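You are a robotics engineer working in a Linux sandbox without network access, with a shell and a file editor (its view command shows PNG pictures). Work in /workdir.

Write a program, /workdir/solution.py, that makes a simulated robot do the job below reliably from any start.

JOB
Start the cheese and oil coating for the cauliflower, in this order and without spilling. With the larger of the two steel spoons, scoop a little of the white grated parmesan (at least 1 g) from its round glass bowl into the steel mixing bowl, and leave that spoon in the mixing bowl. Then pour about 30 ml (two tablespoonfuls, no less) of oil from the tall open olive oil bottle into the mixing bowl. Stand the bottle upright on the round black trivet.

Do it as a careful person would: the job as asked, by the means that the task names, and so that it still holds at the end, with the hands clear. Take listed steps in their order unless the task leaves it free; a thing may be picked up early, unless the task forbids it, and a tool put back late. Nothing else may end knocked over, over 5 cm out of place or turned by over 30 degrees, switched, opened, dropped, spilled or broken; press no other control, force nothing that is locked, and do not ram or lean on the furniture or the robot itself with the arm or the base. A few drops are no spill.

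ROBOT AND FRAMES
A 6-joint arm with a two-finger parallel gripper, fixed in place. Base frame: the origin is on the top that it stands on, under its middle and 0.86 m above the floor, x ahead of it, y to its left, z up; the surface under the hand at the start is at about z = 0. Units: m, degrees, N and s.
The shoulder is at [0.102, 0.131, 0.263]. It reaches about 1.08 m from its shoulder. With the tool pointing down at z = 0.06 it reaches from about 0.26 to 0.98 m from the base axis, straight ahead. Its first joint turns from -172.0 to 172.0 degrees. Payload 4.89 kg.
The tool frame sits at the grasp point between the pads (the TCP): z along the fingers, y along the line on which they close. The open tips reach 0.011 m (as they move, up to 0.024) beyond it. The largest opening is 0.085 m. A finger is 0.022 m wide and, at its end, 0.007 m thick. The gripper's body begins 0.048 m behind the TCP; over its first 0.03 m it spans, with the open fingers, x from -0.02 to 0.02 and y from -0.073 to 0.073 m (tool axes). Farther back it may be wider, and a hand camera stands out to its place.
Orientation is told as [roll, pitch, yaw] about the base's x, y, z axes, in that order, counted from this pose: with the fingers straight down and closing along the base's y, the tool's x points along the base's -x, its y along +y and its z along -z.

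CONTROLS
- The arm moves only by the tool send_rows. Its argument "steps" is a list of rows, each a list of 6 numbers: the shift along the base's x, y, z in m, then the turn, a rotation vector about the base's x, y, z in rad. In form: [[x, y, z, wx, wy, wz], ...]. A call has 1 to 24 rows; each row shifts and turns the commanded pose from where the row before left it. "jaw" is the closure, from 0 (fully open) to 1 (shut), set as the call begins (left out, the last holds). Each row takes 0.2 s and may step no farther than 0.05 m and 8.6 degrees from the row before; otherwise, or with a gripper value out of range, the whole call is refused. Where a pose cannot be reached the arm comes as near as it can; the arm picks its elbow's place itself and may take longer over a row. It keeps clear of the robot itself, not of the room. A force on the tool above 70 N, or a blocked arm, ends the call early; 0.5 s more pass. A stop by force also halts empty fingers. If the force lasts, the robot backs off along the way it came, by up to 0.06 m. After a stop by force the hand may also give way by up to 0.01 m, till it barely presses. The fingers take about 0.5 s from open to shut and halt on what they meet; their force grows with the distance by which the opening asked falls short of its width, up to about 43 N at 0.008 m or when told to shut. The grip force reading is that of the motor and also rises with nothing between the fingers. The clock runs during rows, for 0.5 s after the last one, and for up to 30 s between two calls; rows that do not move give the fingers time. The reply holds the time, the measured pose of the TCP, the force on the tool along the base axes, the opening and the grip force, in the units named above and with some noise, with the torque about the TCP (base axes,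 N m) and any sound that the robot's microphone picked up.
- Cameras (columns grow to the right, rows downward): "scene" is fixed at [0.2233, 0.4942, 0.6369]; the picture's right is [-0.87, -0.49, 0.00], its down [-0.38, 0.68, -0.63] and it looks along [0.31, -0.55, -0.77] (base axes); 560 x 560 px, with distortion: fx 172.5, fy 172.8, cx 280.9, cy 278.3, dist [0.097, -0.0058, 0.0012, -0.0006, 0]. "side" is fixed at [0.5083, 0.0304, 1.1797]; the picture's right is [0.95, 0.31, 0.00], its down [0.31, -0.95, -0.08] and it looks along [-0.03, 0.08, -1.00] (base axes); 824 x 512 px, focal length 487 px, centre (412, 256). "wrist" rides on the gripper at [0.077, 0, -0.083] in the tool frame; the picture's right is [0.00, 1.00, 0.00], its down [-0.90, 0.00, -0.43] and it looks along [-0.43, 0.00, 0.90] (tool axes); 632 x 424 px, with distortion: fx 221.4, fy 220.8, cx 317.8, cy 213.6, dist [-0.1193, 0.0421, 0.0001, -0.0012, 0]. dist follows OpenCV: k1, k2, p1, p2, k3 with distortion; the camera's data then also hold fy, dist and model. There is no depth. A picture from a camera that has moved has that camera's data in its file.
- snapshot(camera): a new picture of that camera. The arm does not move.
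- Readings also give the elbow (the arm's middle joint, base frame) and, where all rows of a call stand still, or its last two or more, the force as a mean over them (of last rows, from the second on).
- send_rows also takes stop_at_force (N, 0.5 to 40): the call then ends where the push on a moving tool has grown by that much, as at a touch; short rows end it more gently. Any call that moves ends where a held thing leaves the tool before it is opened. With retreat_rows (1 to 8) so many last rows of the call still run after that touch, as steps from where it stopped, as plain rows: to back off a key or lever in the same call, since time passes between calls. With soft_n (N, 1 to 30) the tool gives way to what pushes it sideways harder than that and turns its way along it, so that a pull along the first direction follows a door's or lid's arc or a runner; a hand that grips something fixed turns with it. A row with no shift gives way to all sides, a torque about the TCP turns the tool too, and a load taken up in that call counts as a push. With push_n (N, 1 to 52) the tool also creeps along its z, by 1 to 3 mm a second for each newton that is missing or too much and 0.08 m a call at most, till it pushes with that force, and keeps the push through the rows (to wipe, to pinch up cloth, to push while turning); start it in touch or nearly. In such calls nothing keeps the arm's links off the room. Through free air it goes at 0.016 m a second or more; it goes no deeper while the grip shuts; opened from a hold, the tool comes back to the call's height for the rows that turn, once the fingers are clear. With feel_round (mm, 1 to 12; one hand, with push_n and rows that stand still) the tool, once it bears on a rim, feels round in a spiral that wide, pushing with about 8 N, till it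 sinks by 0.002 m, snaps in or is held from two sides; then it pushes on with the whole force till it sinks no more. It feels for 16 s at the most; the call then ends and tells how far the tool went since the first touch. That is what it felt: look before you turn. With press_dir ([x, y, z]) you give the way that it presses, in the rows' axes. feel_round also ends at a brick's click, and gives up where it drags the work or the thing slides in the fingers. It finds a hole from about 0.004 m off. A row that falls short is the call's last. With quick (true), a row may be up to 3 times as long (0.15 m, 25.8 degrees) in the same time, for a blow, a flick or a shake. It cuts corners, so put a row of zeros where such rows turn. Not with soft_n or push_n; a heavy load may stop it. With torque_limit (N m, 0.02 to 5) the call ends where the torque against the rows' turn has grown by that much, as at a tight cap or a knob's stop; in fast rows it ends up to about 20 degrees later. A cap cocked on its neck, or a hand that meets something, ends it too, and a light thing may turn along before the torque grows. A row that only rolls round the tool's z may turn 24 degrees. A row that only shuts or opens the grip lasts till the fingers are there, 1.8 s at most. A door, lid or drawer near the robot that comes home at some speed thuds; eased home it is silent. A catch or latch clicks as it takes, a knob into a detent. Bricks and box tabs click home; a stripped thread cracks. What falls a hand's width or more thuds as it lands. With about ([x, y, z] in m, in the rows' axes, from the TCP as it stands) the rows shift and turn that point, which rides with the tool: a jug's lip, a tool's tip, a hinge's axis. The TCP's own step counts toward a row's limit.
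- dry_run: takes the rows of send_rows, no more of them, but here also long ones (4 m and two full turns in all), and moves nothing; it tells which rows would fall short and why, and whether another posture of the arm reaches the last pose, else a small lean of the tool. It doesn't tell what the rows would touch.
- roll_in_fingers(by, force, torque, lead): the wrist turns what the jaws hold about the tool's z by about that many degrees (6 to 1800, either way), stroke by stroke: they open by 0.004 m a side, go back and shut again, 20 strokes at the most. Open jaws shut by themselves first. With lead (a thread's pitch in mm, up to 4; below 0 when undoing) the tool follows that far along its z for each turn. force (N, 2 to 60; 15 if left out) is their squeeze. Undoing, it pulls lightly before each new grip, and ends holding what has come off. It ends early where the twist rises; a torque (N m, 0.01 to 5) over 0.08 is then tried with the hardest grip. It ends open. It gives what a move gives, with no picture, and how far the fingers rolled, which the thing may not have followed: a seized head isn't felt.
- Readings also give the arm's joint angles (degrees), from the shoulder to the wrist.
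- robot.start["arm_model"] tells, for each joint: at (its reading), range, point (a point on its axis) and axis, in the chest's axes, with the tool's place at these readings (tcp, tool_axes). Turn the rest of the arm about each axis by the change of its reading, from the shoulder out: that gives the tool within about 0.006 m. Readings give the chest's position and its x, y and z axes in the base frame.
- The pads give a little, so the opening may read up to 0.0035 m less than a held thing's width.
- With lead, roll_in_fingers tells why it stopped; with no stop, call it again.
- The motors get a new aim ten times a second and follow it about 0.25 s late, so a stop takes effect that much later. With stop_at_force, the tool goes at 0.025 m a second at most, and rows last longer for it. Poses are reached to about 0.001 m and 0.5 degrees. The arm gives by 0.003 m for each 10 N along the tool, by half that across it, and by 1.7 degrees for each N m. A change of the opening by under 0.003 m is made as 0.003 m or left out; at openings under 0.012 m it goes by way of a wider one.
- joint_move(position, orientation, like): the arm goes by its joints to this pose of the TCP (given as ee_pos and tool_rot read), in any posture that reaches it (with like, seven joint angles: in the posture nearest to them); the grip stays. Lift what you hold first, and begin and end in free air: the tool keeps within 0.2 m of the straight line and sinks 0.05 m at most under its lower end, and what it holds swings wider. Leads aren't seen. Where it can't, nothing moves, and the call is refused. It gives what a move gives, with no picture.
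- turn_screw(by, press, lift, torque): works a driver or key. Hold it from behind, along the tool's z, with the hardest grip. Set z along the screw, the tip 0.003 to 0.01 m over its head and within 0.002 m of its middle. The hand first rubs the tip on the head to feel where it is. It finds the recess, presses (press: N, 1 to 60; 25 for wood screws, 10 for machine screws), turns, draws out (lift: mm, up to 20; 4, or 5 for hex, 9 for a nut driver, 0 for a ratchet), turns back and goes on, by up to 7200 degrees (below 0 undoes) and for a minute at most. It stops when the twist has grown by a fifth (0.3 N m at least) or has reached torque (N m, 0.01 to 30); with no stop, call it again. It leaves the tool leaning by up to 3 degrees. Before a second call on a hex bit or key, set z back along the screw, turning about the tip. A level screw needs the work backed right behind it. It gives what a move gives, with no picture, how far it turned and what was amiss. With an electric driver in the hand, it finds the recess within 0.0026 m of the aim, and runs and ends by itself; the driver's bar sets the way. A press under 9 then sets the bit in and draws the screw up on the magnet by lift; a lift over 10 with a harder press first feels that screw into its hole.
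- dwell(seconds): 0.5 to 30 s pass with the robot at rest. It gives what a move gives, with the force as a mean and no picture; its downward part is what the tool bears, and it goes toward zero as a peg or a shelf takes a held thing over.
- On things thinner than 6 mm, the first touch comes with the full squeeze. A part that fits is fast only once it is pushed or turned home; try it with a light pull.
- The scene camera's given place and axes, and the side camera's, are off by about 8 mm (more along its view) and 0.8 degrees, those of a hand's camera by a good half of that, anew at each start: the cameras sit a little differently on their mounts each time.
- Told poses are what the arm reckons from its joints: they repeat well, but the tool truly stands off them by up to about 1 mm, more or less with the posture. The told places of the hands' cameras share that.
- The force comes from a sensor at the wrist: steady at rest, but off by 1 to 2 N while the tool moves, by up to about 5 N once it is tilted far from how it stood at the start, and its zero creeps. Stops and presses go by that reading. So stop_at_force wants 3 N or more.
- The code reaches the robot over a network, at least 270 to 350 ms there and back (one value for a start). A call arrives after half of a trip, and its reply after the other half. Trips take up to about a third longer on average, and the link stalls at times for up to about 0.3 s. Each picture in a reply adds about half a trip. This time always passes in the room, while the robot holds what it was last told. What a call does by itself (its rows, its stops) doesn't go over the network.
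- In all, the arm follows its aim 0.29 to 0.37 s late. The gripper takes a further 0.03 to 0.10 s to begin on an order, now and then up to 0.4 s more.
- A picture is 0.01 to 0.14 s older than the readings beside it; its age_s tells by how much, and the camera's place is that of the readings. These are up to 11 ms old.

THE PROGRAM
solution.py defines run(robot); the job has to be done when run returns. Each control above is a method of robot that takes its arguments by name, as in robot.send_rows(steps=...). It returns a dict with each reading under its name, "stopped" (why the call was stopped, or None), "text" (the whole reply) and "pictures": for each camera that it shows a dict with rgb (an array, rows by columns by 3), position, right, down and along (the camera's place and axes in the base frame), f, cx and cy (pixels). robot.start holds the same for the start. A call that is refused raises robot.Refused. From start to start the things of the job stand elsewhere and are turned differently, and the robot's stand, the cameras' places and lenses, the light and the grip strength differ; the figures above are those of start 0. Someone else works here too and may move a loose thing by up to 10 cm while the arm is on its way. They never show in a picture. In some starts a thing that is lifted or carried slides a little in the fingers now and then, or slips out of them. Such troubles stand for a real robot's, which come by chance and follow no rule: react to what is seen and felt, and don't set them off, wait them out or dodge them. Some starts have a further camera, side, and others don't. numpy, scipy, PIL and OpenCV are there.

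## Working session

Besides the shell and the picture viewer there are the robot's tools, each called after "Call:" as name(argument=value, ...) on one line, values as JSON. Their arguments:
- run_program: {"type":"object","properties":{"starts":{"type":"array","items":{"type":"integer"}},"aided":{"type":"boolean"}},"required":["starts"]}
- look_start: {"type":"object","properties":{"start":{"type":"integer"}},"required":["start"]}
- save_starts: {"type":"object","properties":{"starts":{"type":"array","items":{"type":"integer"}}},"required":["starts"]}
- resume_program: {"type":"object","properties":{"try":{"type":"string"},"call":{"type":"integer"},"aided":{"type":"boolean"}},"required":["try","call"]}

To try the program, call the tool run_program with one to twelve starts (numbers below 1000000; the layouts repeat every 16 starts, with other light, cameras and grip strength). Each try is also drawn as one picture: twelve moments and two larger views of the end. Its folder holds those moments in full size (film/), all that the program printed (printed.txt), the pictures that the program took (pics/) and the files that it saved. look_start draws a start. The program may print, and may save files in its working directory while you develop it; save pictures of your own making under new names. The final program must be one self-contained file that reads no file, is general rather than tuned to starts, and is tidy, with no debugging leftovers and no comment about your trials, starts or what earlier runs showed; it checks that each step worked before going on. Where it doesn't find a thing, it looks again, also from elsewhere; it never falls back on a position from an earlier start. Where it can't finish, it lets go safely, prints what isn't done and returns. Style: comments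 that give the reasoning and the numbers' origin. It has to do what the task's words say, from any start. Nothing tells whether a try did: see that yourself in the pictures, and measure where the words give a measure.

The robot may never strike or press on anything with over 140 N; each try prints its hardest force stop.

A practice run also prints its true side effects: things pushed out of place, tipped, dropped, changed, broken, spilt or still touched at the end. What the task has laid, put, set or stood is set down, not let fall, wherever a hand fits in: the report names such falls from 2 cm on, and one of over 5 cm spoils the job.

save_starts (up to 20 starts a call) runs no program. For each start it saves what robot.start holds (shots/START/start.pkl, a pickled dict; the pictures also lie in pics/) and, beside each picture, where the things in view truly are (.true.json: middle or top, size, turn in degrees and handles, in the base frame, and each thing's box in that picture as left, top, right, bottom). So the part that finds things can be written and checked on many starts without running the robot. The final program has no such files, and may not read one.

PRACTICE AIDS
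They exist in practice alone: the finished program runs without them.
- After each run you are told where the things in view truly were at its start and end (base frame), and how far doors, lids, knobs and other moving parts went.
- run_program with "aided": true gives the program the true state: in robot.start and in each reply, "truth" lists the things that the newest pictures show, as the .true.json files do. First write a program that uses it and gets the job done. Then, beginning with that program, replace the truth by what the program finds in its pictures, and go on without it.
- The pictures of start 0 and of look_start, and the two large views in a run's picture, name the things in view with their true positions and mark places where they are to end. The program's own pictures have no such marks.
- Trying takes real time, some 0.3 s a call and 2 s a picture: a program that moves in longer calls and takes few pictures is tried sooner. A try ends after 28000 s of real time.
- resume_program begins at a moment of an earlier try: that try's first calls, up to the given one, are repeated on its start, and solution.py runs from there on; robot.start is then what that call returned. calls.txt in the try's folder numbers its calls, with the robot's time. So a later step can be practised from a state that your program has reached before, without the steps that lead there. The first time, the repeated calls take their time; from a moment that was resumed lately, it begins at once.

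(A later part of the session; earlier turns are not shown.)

```bash
cd /workdir/dev; wc -l p1_arm.py p2_vis.py p3_job.py wrap.py; cat mk.sh
```

```text
  270 p1_arm.py
  665 p2_vis.py
  819 p3_job.py
   88 wrap.py
 1842 total
#!/bin/bash
# ./mk.sh final | ./mk.sh [extra.py]
cd /workdir/dev
if [ "$1" = final ]; then cat p1_arm.py p2_vis.py p3_job.py > ../solution.py
else cat p1_arm.py p2_vis.py p3_job.py > ../solution.py; sed "/^#EXTRA/r ${1:-/dev/null}" wrap.py >> ../solution.py; fi
python3 -m py_compile ../solution.py && wc -l ../solution.py
```

```bash
cd /workdir/dev; cat p1_arm.py
```

```text
from contextlib import suppress
from copy import copy
from itertools import combinations, product

import cv2
import numpy as np
from scipy.ndimage import gaussian_filter1d, maximum_filter1d
from scipy.optimize import least_squares
from scipy.spatial.transform import Rotation


class Trouble(Exception):
    """A step did not work out; the message says what was seen or felt."""


class Mishap(Trouble):
    """A thing slipped or is not where it was: worth another look and another attempt."""


class NoRoom(Trouble):
    """A move was not begun, because the arm has no clear way for it."""


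# ---------------------------------------------------------------- geometry

X, Y, UP = np.eye(3)
TOOL_AT_ZERO = np.diag([-1.0, 1.0, -1.0])     # the tool's axes where tool_rot reads 0, 0, 0


def sin(degrees):
    return np.sin(np.radians(degrees))


def cos(degrees):
    return np.cos(np.radians(degrees))


def wrap(degrees, period=360.0):
    return (degrees + period / 2) % period - period / 2


def heading(azimuth):
    return np.stack([cos(azimuth), sin(azimuth), np.zeros(np.shape(azimuth))], -1)


def azimuth_of(vector):
    return np.degrees(np.arctan2(vector[1], vector[0]))


def flat(point):
    return np.array([point[0], point[1], 0.0])


def tilt_of(T):
    return np.degrees(np.arccos(np.clip(T[2, 2], -1, 1)))


def turn(axis, degrees):
    return Rotation.from_rotvec(np.radians(degrees) * np.asarray(axis, float)).as_matrix()


def pose(position, axes):
    T = np.eye(4)
    T[:3, :3], T[:3, 3] = axes, position
    return T


def shifted(T, by):
    return pose(T[:3, 3] + by, T[:3, :3])


def apply(T, points):
    return points @ T[:3, :3].T + T[:3, 3]


def step_between(A, B):
    """Shift (m) and rotation vector (rad) that lead from pose A to pose B, in base axes."""
    return B[:3, 3] - A[:3, 3], Rotation.from_matrix(B[:3, :3] @ A[:3, :3].T).as_rotvec()


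def apart(A, B):
    """Distance (m) and angle (degrees) between two poses."""
    shift, spin = step_between(A, B)
    return np.linalg.norm(shift), np.degrees(np.linalg.norm(spin))


def blend(A, B, share):
    shift, spin = step_between(A, B)
    return pose(A[:3, 3] + share * shift, Rotation.from_rotvec(share * spin).as_matrix() @ A[:3, :3])


def line(A, B, count=6):
    return [blend(A, B, share) for share in np.linspace(0, 1, count)]


def fingers_down(azimuth, lean=0.0):
    """Tool axes with the fingers leaning toward the azimuth and the camera on the far side from it."""
    return turn(UP, azimuth) @ turn(Y, -lean) @ TOOL_AT_ZERO


def fingers_level(azimuth, dip=0.0):
    """Tool axes with the fingers along the azimuth and dipped, closing sideways, the camera on top."""
    return turn(UP, azimuth) @ turn(Y, dip) @ np.column_stack([UP, -Y, X])


# ---------------------------------------------------------------- the arm

# Link lengths and joint ranges as arm_model gives them (its third joint is a dummy).
SHOULDER = np.array([0.06, 0.0, 0.263])
UPPER_ARM, FOREARM, WRIST_SIDE, WRIST_DROP, HAND = 0.425, 0.392, 0.134, 0.100, 0.242
JOINT_RANGE = np.array([[-170, 170], [-95, 112], [2, 164], [-66, 273], [-170, 170], [-175, 175]])
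# The wrist has two postures. With level fingers the usual one hangs the forearm's end 0.1 m
# under the tool, in the table; the flipped one carries it 0.1 m above.
USUAL, FLIPPED = 1, -1
CAMERA = np.array([0.077, 0.0, -0.083])       # tool frame, from the robot's description
CAMERA_LEAN = 25.5                            # degrees from the tool's z toward the fingers
FULL_OPENING = 0.085
EMPTY = 0.003                                 # the spoon's neck, 4 mm wide, is the thinnest that is held
TIP_REACH = 0.024                             # nearly shut finger tips beyond the TCP
CLUTTER = 0.05                                # dishes and utensils on the table are lower than this


def joints_for(T, posture):
    """The six joint angles for a tool pose, or None where it is out of reach or near a limit."""
    z = T[:3, 2]
    wrist = T[:3, 3] - HAND * z - SHOULDER
    radius = np.hypot(wrist[0], wrist[1])
    if radius < WRIST_SIDE + 0.05:
        return None
    base = azimuth_of(wrist) - np.degrees(np.arcsin(WRIST_SIDE / radius))
    ahead, left = heading(base), heading(base + 90)
    bend = posture * np.degrees(np.arccos(np.clip(z @ left, -1, 1)))
    if not 20 < abs(bend) < 160:              # a stretched wrist is singular
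        return None
    swing = np.degrees(np.arctan2(-posture * z[2], posture * z @ ahead))
    drop = sin(swing) * ahead + cos(swing) * UP
    end = wrist - WRIST_SIDE * left - WRIST_DROP * drop
    stretch = (end @ end - UPPER_ARM ** 2 - FOREARM ** 2) / (2 * UPPER_ARM * FOREARM)
    if abs(stretch) > cos(12):                # so is a stretched elbow
        return None
    elbow = np.degrees(np.arccos(stretch))
    lift = np.degrees(np.arctan2(end @ ahead, end[2])
                      - np.arctan2(FOREARM * sin(elbow), UPPER_ARM + FOREARM * cos(elbow)))
    middle = JOINT_RANGE[3].mean()
    q = np.array([wrap(base), lift, elbow, middle + wrap(lift + elbow + 90 - swing - middle), bend,
                  np.degrees(np.arctan2(T[:3, 0] @ np.cross(drop, z), -T[:3, 0] @ drop))])
    return q if np.all(q > JOINT_RANGE[:, 0] + 4) and np.all(q < JOINT_RANGE[:, 1] - 4) else None


def links(q):
    """The tool's pose for six joint angles, and balls (x, y, z, radius) that wrap forearm and wrist."""
    ahead, left = heading(q[0]), heading(q[0] + 90)
    elbow = SHOULDER + UPPER_ARM * (sin(q[1]) * ahead + cos(q[1]) * UP)
    end = elbow + FOREARM * (sin(q[1] + q[2]) * ahead + cos(q[1] + q[2]) * UP)
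    swing = q[1] + q[2] - q[3] + 90
    drop = sin(swing) * ahead + cos(swing) * UP
    z = sin(q[4]) * (cos(swing) * ahead - sin(swing) * UP) + cos(q[4]) * left
    x = -cos(q[5]) * drop + sin(q[5]) * np.cross(drop, z)
    knee = end + WRIST_SIDE * left
    wrist = knee + WRIST_DROP * drop
    # The housings are 0.08 m thick and their caps stand 0.06 m beyond the axes' crossings.
    centres = [end + share * (elbow - end) for share in (0.15, 0.3, 0.5)]
    centres += [end - 0.025 * left, end + 0.06 * left, knee - 0.025 * drop, knee + 0.04 * drop]
    centres += [wrist + along * z for along in (-0.025, 0.03, 0.08, 0.125)]
    return (pose(wrist + HAND * z, np.column_stack([x, np.cross(z, x), z])),
            np.column_stack([centres, np.full(len(centres), 0.05)]))


def swing(A, B, posture):
    """The tool's path when all joints turn evenly; it cannot wind up a joint or cross the base."""
    start, goal = joints_for(A, posture), joints_for(B, posture)
    if start is None or goal is None:
        return [A, B]
    count = 2 + int(np.abs(goal - start).max() / 5)
    return [A] + [links(q)[0] for q in np.linspace(start, goal, count)[1:-1]] + [B]


def hand_balls(opening):
    """Balls in the tool frame that wrap palm, knuckles, pads and camera."""
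    wide = 0.030 + 0.3 * opening              # the knuckles reach 0.073 m when fully open
    fingers = [[0, side * y, z, radius] for side in (-1, 1) for y, z, radius in ((wide, -0.04, 0.022), (opening / 2, 0.005, 0.02))]
    return np.array(fingers + [[0, 0, -0.082, 0.042], [*CAMERA, 0.026], [0.045, 0, -0.105, 0.025]])


def clearance(balls, posts, floor=CLUTTER):
    """Least gap between balls and the floor height or upright cylinders (x, y, radius, height)."""
    gap = np.min(balls[:, 2] - balls[:, 3]) - floor
    for x, y, radius, height in posts:
        aside = np.maximum(np.hypot(balls[:, 0] - x, balls[:, 1] - y) - radius, 0)
        gap = min(gap, np.min(np.hypot(aside, np.maximum(balls[:, 2] - height, 0)) - balls[:, 3]))
    return gap


def carried(T, balls):
    return np.column_stack([apply(T, balls[:, :3]), balls[:, 3]])


class Arm:
    """Keeps the commanded pose and turns paths of tool poses into calls of send_rows."""

    def __init__(self, robot):
        self.robot, self.holding = robot, False
        self.note(robot.start)
        self.aim = self.tool.copy()

    def note(self, reply):
        self.reply = reply
        axes = Rotation.from_euler('xyz', reply['tool_rot'], degrees=True).as_matrix() @ TOOL_AT_ZERO
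        self.tool = pose(reply['ee_pos'], axes)
        self.joints = np.delete(reply['joint angles'], 2)
        self.posture = USUAL if self.joints[4] > 0 else FLIPPED
        self.gap, self.borne = reply['finger_gap'], -reply.get('mean force', reply['force'])[2]
        return reply

    def rows(self, poses):
        return [np.concatenate(step_between(A, B)).tolist() for A, B in zip([self.aim] + poses, poses)]

    def reaches(self, path):
        """Whether the path keeps clear of the robot's own mast and shoulder, by a dry run of up to 24 rows."""
        picks = np.unique(np.linspace(0, len(path) - 1, 24).round().astype(int))
        return 'would fall short' not in self.robot.dry_run(steps=self.rows([path[i] for i in picks]))

    def send(self, poses, **options):
        """One call with a row for each pose. Tells whether it ran through and the tool arrived."""
        stopped = self.note(self.robot.send_rows(steps=self.rows(poses), **options))['stopped']
        distance, angle = apart(self.tool, poses[-1])
        arrived = not stopped and distance < 0.008 and angle < 3
        self.aim = (poses[-1] if arrived else self.tool).copy()
        if self.holding and (self.gap < EMPTY or 'left the tool' in (stopped or '')):
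            raise Mishap('the held thing slipped out of the fingers')
        return arrived

    def follow(self, path, speed=0.2, spin=38.0, **options):
        """Pass through the poses at up to speed (m/s) and spin (degrees/s).

        The arm rests between calls, so each call eases in and out by itself.
        """
        path = [self.aim] + list(path)
        spans = np.array([apart(A, B) for A, B in zip(path, path[1:])]) / [speed, spin]
        clock = np.concatenate([[0], np.cumsum(spans.max(1) + 1e-6)])
        calls = int(np.ceil(clock[-1] / 4.2))             # 24 rows of 0.2 s, less the easing
        for call in range(calls):
            count = int(np.ceil(clock[-1] / calls / 0.2)) + 2
            pace = np.minimum(np.minimum(np.arange(count), np.arange(count)[::-1]) + 1, 3)
            times = (call + np.cumsum(pace) / pace.sum()) * clock[-1] / calls
            places = np.interp(times, clock, np.arange(len(path)))
            starts = np.minimum(places.astype(int), len(path) - 2)
            if not self.send([blend(path[i], path[i + 1], at - i) for i, at in zip(starts, places)], **options):
                return False
        return True

    def go(self, path, speed=0.2, spin=38.0, **options):
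        if not self.follow(path, speed, spin, **options):
            raise Trouble(f"the arm did not arrive ({self.reply['stopped'] or 'it fell short'})")

    def grip(self, opening):
        """Set the fingers; an opening of 0 squeezes with all their force."""
        self.send([self.aim] * 2, jaw=float(np.clip(1 - opening / FULL_OPENING, 0, 1)))

    def change_posture(self, T, posture):
        angles = np.degrees(Rotation.from_matrix(T[:3, :3] @ TOOL_AT_ZERO.T).as_euler('xyz'))
        self.note(self.robot.joint_move(position=T[:3, 3].tolist(), orientation=angles.tolist(),
                                        like=np.insert(joints_for(T, posture), 2, 0).tolist()))
        arrived = apart(self.tool, T)[0] < 0.008 and self.posture == posture
        self.aim = (T if arrived else self.tool).copy()
        if not arrived:
            raise Trouble('the wrist did not turn over')

    def rest(self, seconds):
        self.send([self.aim] * round(seconds / 0.2))
```

```bash
cd /workdir/dev; sed -n 1,340p p2_vis.py
```

```text
# ---------------------------------------------------------------- pictures

def blur(image, sigma):
    return cv2.GaussianBlur(image, (0, 0), sigma)


def box(xs, ys, zs):
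    return np.array([[x, y, z] for x in xs for y in ys for z in zs], float)


def hand_parts(opening):
    """Convex parts of the hand that show in its camera, as corner points in the tool frame."""
    parts = [box((-0.02, 0.033), (-0.036, 0.036), (-0.07, -0.058))]
    for side in (-1, 1):
        pad = side * (opening / 2 + np.array([-0.001, 0.009]))
        parts.append(box((-0.012, 0.012), pad, (-0.03, TIP_REACH - 1.7 * opening ** 2)))
        parts.append(np.vstack([box((-0.019, 0.019), pad + side * np.array([-0.002, 0.014]), (-0.03,)),
                                box((-0.019, 0.019), (side * 0.01, side * 0.07), (-0.07,))]))
    return parts


class View:
    """One picture of the hand camera. Its place is the told one, corrected by the shared mount."""

    def __init__(self, picture, mount, tool, blocking, softness=0.7):
        self.rgb = picture['rgb'].astype(np.float32)
        self.grey = np.log(self.rgb.mean(2) + 10)         # in logs, contrast does not depend on the light
        self.white = max(np.percentile(self.rgb.min(2), 99.5), 170)
        axes = np.column_stack([picture['right'], picture['down'], picture['along']])
        self.told = pose(picture['position'], Rotation.from_matrix(axes).as_matrix())
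        self.focal = np.array([picture['f'], picture.get('fy', picture['f'])])
        self.middle = np.array([picture['cx'], picture['cy']])
        self.lens = picture.get('dist', np.zeros(5))
        self.mount, self.tool = mount, tool
        self.slopes = cv2.merge([cv2.Sobel(blur(self.grey, softness), cv2.CV_32F, *order, scale=softness / 5.6)
                                 for order in ((1, 0), (0, 1))])
        self.free = self.free_of([apply(tool, part) for part in blocking])

    @property
    def camera(self):
        return self.told @ self.mount

    def pixels(self, points):
        """Column and row of base-frame points, by OpenCV's lens model."""
        camera = self.camera
        seen = (points - camera[:3, 3]) @ camera[:3, :3]
        depth = np.maximum(seen[..., 2], 0.2 * np.abs(seen[..., :2]).max(-1) + 1e-6)   # behind means far outside
        x, y = seen[..., 0] / depth, seen[..., 1] / depth
        r2 = np.minimum(x * x + y * y, 5.0)               # the picture's corners lie at about 3
        k1, k2, p1, p2, k3 = self.lens
        gain = 1 + r2 * (k1 + r2 * (k2 + r2 * k3))
        bent = [x * gain + 2 * p1 * x * y + p2 * (r2 + 2 * x * x), y * gain + p1 * (r2 + 2 * y * y) + 2 * p2 * x * y]
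        return (np.stack(bent, -1) * self.focal + self.middle).astype(np.float32)

    def free_of(self, parts):
        """A picture that is 1 where none of these convex parts is in the way."""
        blocked = np.zeros(self.grey.shape, np.uint8)
        for corners in parts:
            edges = corners[:, None, None] + np.linspace(0, 1, 5)[:, None] * (corners[None] - corners[:, None])[:, :, None]
            cv2.fillConvexPoly(blocked, cv2.convexHull(self.pixels(edges).reshape(-1, 2).astype(np.int32)), 1)
        blocked[[0, -1]] = blocked[:, [0, -1]] = 1
        return 1 - cv2.dilate(blocked, np.ones((7, 7))).astype(np.float32)


def read(image, pixels):
    """The image's values at an array of pixel places; 0 outside."""
    rows = pixels.reshape(-1, pixels.shape[-2], 2)
    parts = [cv2.remap(image, rows[at:at + 30000], None, cv2.INTER_LINEAR) for at in range(0, len(rows), 30000)]
    return np.concatenate(parts).reshape(pixels.shape[:-1] + image.shape[2:])


def level_grid(centre, half, step):
    """Points of a level square round the centre; columns run along x and rows along y."""
    ticks = np.arange(-round(half / step), round(half / step) + 1) * step
    return centre + ticks[None, :, None] * X + ticks[:, None, None] * Y


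def table_ties(views, centre):
    """Patches of the table's grain that two views share, as (view, view, ray, ray) in camera axes."""
    step, patch, slack = 0.0015, 16, 10                   # 5 cm patches may be 15 mm apart
    grid = level_grid(flat(centre), 0.75, step)
    maps = []
    for view in views:
        pixels, eye = view.pixels(grid), view.camera[:3, 3]
        grain = read(view.grey, pixels)
        usable = (read(view.free, pixels) > 0.99) & (np.linalg.norm(grid - flat(eye), axis=2) < 1.3 * eye[2])
        maps.append((np.tanh((blur(grain, 1.2) - blur(grain, 6)) / 0.05),
                     cv2.erode(usable.astype(np.uint8), np.ones((49, 49)), borderValue=0)))
    ties, wide = [], patch + slack
    for i, j in combinations(range(len(views)), 2):
        (first, usable), (second, usable_too) = maps[i], maps[j]
        for row, column in 24 * np.argwhere((usable & usable_too)[::24, ::24]):
            if min(row, column) < wide or max(row, column) >= len(grid) - wide:
                continue
            match = cv2.matchTemplate(second[row - wide:row + wide + 1, column - wide:column + wide + 1],
                                      first[row - patch:row + patch + 1, column - patch:column + patch + 1],
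                                      cv2.TM_CCOEFF_NORMED)
            _, best, _, (u, v) = cv2.minMaxLoc(match)
            if best < 0.5 or not (0 < u < 2 * slack and 0 < v < 2 * slack):
                continue
            m = match[v - 1:v + 2, u - 1:u + 2]
            twist = (m[0, 0] + m[2, 2] - m[0, 2] - m[2, 0]) / 4
            curve = np.array([[m[1, 0] + m[1, 2] - 2 * best, twist], [twist, m[0, 1] + m[2, 1] - 2 * best]])
            if np.linalg.eigvalsh(curve)[1] > -0.02:      # a mere line fixes one direction only
                continue
            offset = [u - slack, v - slack] - np.linalg.solve(curve, [m[1, 2] - m[1, 0], m[2, 1] - m[0, 1]]) / 2
            point = grid[row, column]
            ties.append((i, j, apply(np.linalg.inv(views[i].camera), point),
                         apply(np.linalg.inv(views[j].camera), point + flat(offset * step))))
    return ties


def calibrate(views, mount):
    """Set the mount's error (some 5 mm and half a degree) so that the views agree on the table top.

    Returns the number of patches that then agree within a millimetre.
    """
    told = np.array([view.told for view in views])
    error, agreeing = np.zeros(6), 0
    for _ in range(2):
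        ties = table_ties(views, told[:, :3, 3].mean(0))
        if len(ties) < 30:
            break
        first, second, first_ray, second_ray = map(np.array, zip(*ties))

        def misses(error):
            cameras = told @ pose(error[:3], Rotation.from_rotvec(error[3:]).as_matrix())
            spots = []
            for which, rays in ((first, first_ray), (second, second_ray)):
                eye, ray = cameras[which, :3, 3], np.einsum('nij,nj->ni', cameras[which, :3, :3], rays)
                spots.append(eye[:, :2] - ray[:, :2] * eye[:, 2:] / ray[:, 2:])
            # The last terms keep the error near its stated size where the views leave it open.
            return np.concatenate([1000 * (spots[0] - spots[1]).ravel(), error / 0.01])

        for scale in (3, 1, 0.5):                         # mm; things on the table and the floor are outliers
            error = least_squares(misses, error, loss='cauchy', f_scale=scale, x_scale=0.01).x
        mount[:] = pose(error[:3], Rotation.from_rotvec(error[3:]).as_matrix())
        agreeing = np.sum(np.linalg.norm(misses(error)[:-6].reshape(-1, 2), axis=1) < 1)
    return agreeing


# ---------------------------------------------------------------- the things' shapes

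def strokes(points, length):
    """A polyline cut into even strokes of about that length: an array [stroke, end, xyz]."""
    way = np.concatenate([[0], np.cumsum(np.linalg.norm(np.diff(points, axis=0), axis=1))])
    marks = np.linspace(0, way[-1], max(2, round(way[-1] / length) + 1))
    points = np.column_stack([np.interp(marks, way, column) for column in points.T])
    return np.stack([points[:-1], points[1:]], 1)


def ring(radius, height):
    return strokes(radius * heading(np.linspace(0, 360, 91)) + height * UP, radius / 10)


# All sizes are measured in close pictures of the things. Each thing's origin is on the table under its middle.
BOWL_RADIUS, BOWL_HEIGHT = 0.080, 0.078
GLASS_RADIUS, GLASS_HEIGHT, HEAP_RADIUS, HEAP_HEIGHT = 0.053, 0.044, 0.038, 0.022
TRIVET_RADIUS, TRIVET_HEIGHT = 0.090, 0.018
CAULIFLOWER_RADIUS, CAULIFLOWER_HEIGHT = 0.085, 0.11
RIMS = {'mixing bowl': ring(BOWL_RADIUS, BOWL_HEIGHT),
        'parmesan': np.vstack([ring(GLASS_RADIUS - 0.001, GLASS_HEIGHT), ring(HEAP_RADIUS, HEAP_HEIGHT)]),
        'trivet': ring(TRIVET_RADIUS - 0.001, TRIVET_HEIGHT - 0.002)}

# The large spoon as it lies, handle to tip: place along it, half width, height of the edge.
# The teaspoon is a quarter shorter, so this outline does not fit it.
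SPOON_EDGE = np.array([[-95.5, 0, 2], [-94, 3.4, 2], [-91, 5.7, 2], [-85, 6, 2], [-65, 5.7, 3], [-45, 4.9, 6], [-20, 3.6, 11],
                       [0, 2.6, 14], [18, 2.1, 16], [30, 2.9, 16], [33, 4.9, 15], [36, 8.9, 15], [40, 13, 15],
                       [45, 16.2, 14], [50, 18.1, 14], [56, 19.4, 14], [62, 19.8, 14], [68, 19.5, 14], [74, 18.3, 14],
                       [80, 16.2, 14], [85, 13.4, 14], [90, 9.4, 14], [93, 6.2, 14], [94.5, 3.4, 14], [94.7, 0, 14]]) / 1000
SPOON = strokes(np.vstack([SPOON_EDGE, SPOON_EDGE[-2::-1] * [1, -1, 1]]), 0.004)
SPOON_HANDLE, SPOON_BOWL = SPOON[SPOON[:, 0, 0] < 0.03], SPOON[SPOON[:, 0, 0] >= 0.03]
SPOON_FRONT = strokes(np.vstack([SPOON_EDGE[8:], SPOON_EDGE[-2:7:-1] * [1, -1, 1]]), 0.002)    # what shows of it when held
SPOON_TIP = SPOON_EDGE[-1]
ROCKED = 15                                   # degrees: it also comes to rest rolled this far to either side
# How it rests with its handle on a bowl's rim: the tip's m past the middle and over the table, and the pitch.
LEANING = {'mixing bowl': (0.02, 0.008, 43), 'parmesan': (0.015, 0.018, 22)}
# No edges are expected 13 mm beside the spoon or in line with it; ribs and long edges fail that.
ROUND_SPOON = np.vstack([strokes(SPOON_EDGE[3:-4] * [1, side, 1] + side * 0.013 * Y, 0.008) for side in (-1, 1)]
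                        + [strokes(np.array([[0.105, side, 0], [0.135, side, 0]]) * [end, 0.004, 1], 0.008)
                           for side in (-1, 1) for end in (-1, 1)])

# The bottle, foot to mouth: height, half width across the flats, radius of the corners.
BOTTLE_SHAPE = np.array([[4, 29.7, 11], [186, 29.7, 11], [194, 29.4, 11], [202, 27.6, 11], [212, 21.9, 12],
                         [222, 16.6, 15], [230, 13.4, 13.4], [286, 13.4, 13.4]]) / 1000
BOTTLE_HEIGHT, BOTTLE_WALL, MOUTH_RADIUS, LABEL_TOP = 0.288, 0.0023, 0.0105, 0.167


def on_spoon(along):
    """The point of the spoon's midline at that place."""
    return np.array([along, 0, np.interp(along, SPOON_EDGE[:, 0], SPOON_EDGE[:, 2])])


def spoon_at(centre, azimuth, ahead, height, pitch):
    """The spoon's pose with its tip that far ahead of the centre and that high, pitched tip down."""
    axes = turn(UP, azimuth) @ turn(Y, pitch)
    return pose(flat(centre) + ahead * heading(azimuth) + height * UP - axes @ SPOON_TIP, axes)


def bottle_section(height, normal):
    """The point of the bottle's rounded square at a height where its wall faces that way (radians)."""
    half, corner = (np.interp(height, BOTTLE_SHAPE[:, 0], BOTTLE_SHAPE[:, k]) for k in (1, 2))
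    return np.stack(np.broadcast_arrays(*[(half - corner) * np.sign(part) + corner * part
                                          for part in (np.cos(normal), np.sin(normal))], height), -1)


def bottle_hollow(height, across):
    """How far the bottle's inside reaches to either side of a point in its middle plane."""
    half, corner = (np.interp(height, BOTTLE_SHAPE[:, 0], BOTTLE_SHAPE[:, k]) - BOTTLE_WALL for k in (1, 2))
    into_corner = np.maximum(np.abs(across) - half + corner, 0)
    return (half - corner + np.sqrt(np.maximum(corner ** 2 - into_corner ** 2, 0))) * (np.abs(across) < half)


def bottle_outline(view, poses):
    """The bottle's two side contours as this view sees them, for each pose."""
    heights = np.concatenate([np.arange(4, 180, 11), np.arange(180, 236, 3), np.arange(236, 287, 8)]) / 1000
    eye = np.einsum('nji,nj->ni', poses[:, :3, :3], view.camera[:3, 3] - poses[:, :3, 3])[:, None]
    bearing, distance = np.arctan2(eye[..., 1], eye[..., 0]), np.hypot(eye[..., 0], eye[..., 1])
    sides = []
    for side in (-1, 1):
        normal = bearing + side * np.pi / 2 + 0 * heights
        for _ in range(3):                    # the contour lies where the wall's tangent plane meets the eye
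            facing = np.stack([np.cos(normal), np.sin(normal), 0 * normal], -1)
            low, high = ((bottle_section(heights + by, normal) * facing).sum(-1) for by in (-0.003, 0.003))
            reach = (low + high) / 2 + (high - low) / 0.006 * (eye[..., 2] - heights)
            normal = bearing + side * np.arccos(np.clip(reach / distance, -1, 1))
        contour = bottle_section(heights, normal)
        sides.append(np.stack([contour[:, :-1], contour[:, 1:]], 2))
    return np.einsum('nij,nsej->nsei', poses[:, :3, :3], np.concatenate(sides, 1)) + poses[:, None, None, :3, 3]


# What each thing blocks of the picture when it is held (convex parts), and balls that wrap it.
HIDES = {'spoon': [box((-0.095, 0.035), (-0.007, 0.007), (0, 0.016)), SPOON_BOWL[::3, 0] * [1.05, 1.15, 1.3]],
         'bottle': [bottle_section(np.array(heights)[:, None], np.radians(np.arange(15, 360, 30))).reshape(-1, 3)
                    for heights in ((0.0, 0.19, 0.202, 0.228), (0.228, BOTTLE_HEIGHT))]}
WRAPS = {'spoon': np.array([[*on_spoon(along), 0.012 if along < 0.04 else 0.02]
                            for along in (-0.088, -0.06, -0.035, -0.01, 0.02, 0.05, 0.078)]),
         'bottle': np.array([[0, 0, height, radius] for height, radius in (
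             (0.025, 0.04), (0.07, 0.04), (0.11, 0.04), (0.15, 0.04), (0.19, 0.036), (0.225, 0.022), (0.255, 0.017),
             (0.28, 0.017))])}


# ---------------------------------------------------------------- matching shapes to pictures

FAINT = 0.03                                  # slope of the log brightness per pixel that wood grain reaches


def edge_match(view, outline):
    """For each stroke, how well an edge of the picture runs along it (-1 to 1), and whether it is seen."""
    ends = view.pixels(outline)
    middle, along = ends.mean(-2), ends[..., 1, :] - ends[..., 0, :]
    along /= np.linalg.norm(along, axis=-1, keepdims=True) + 1e-6
    slope = read(view.slopes, middle)
    across = slope[..., 0] * along[..., 1] - slope[..., 1] * along[..., 0]
    lengthwise = (slope * along).sum(-1)
    return (np.abs(across) - np.abs(lengthwise)) / (np.hypot(across, lengthwise) + 2 * FAINT), read(view.free, middle)


def outline_score(views, outline, enough=0.6):
    """Mean edge match of outlines [..., stroke, end, xyz], which may be given as a function of the view.

    It is cut where less than enough of an outline shows, for a mostly hidden one proves little.
    """
    total = seen = 0
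    for view in views:
        match, free = edge_match(view, outline(view) if callable(outline) else outline)
        total, seen = total + (match * free).mean(-1), seen + free.mean(-1)
    return total / np.maximum(seen, enough)


def moves(rows, pivot=(0, 0, 0)):
    """Poses for rows of x, y, z, azimuth, pitch and roll; the turns are about the pivot."""
    T = np.tile(np.eye(4), (len(rows), 1, 1))
    T[:, :3, :3] = Rotation.from_euler('ZYX', rows[:, 3:], degrees=True).as_matrix()
    T[:, :3, 3] = rows[:, :3] + pivot - T[:, :3, :3] @ pivot
    return T


def all_moves(x=0, y=0, z=0, azimuth=0, pitch=0, roll=0, pivot=(0, 0, 0)):
    """The moves for every combination of these values."""
    return moves(np.stack(np.meshgrid(x, y, z, azimuth, pitch, roll), -1).reshape(-1, 6), pivot)


def placed(poses, outline):
    return np.einsum('nij,sej->nsei', poses[:, :3, :3], outline) + poses[:, None, None, :3, 3]


def fit(score, start, slack, pivot=(0, 0, 0), rounds=9):
    """The pose near start with the best score, and that score. The score takes many poses at once.

    Slack gives the likely shifts (m) and turns about the pivot (degrees) in the thing's own axes.
    Each round tries a cloud of poses and shrinks it, so that near false peaks are passed over.
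    """
    random = np.random.default_rng(0)
    best, spread = np.zeros(6), np.array(slack, float)
    for _ in range(rounds):
        rows = best + spread * np.vstack([np.zeros(6), random.normal(size=(40 * np.count_nonzero(slack), 6))])
        poses = start @ moves(rows, pivot)
        scores = score(poses)
        best, spread = rows[np.argmax(scores)], 0.68 * spread
    return poses[np.argmax(scores)], scores.max()


def fit_best(score, poses, slack, pivot=(0, 0, 0), rounds=9):
    """The best fit that starts from one of the five most promising poses."""
    return best_of(fit(score, T, slack, pivot, rounds) for T in poses[np.argsort(-score(poses))[:5]])


def ranked(hits):
    """Tuples that end in a score, best first; equal ones keep their order."""
    return sorted(hits, key=lambda hit: -hit[-1])


def best_of(hits):
    return ranked(hits)[0]


def from_above(views, grid, measure):
    """Mean over the views of measure(view, pixels) on a level grid. Near, steep views count most."""
    total = weight = 0
    for view in views:
        pixels, offset = view.pixels(grid), view.camera[:3, 3] - grid
        sharpness = offset[..., 2] / (offset * offset).sum(-1)        # pixels per metre, but for a factor
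        steep = np.hypot(offset[..., 0], offset[..., 1]) < 2 * offset[..., 2]
        share = read(view.free, pixels) * steep * sharpness ** 2
        total, weight = total + share * measure(view, pixels), weight + share
    return total / np.maximum(weight, 1e-6)


def edge_direction(view, pixels):
    """Edges as complex numbers with twice their angle, so that dark-to-light equals light-to-dark."""
    down, right = np.gradient(blur(read(view.grey, pixels), 0.8))
    slope = right + 1j * down
    return slope ** 2 / (np.abs(slope) ** 2 + FAINT ** 2)


def whiteness(view, pixels):
    """1 for white food, 0 for what is less than half as bright in its weakest colour."""
```

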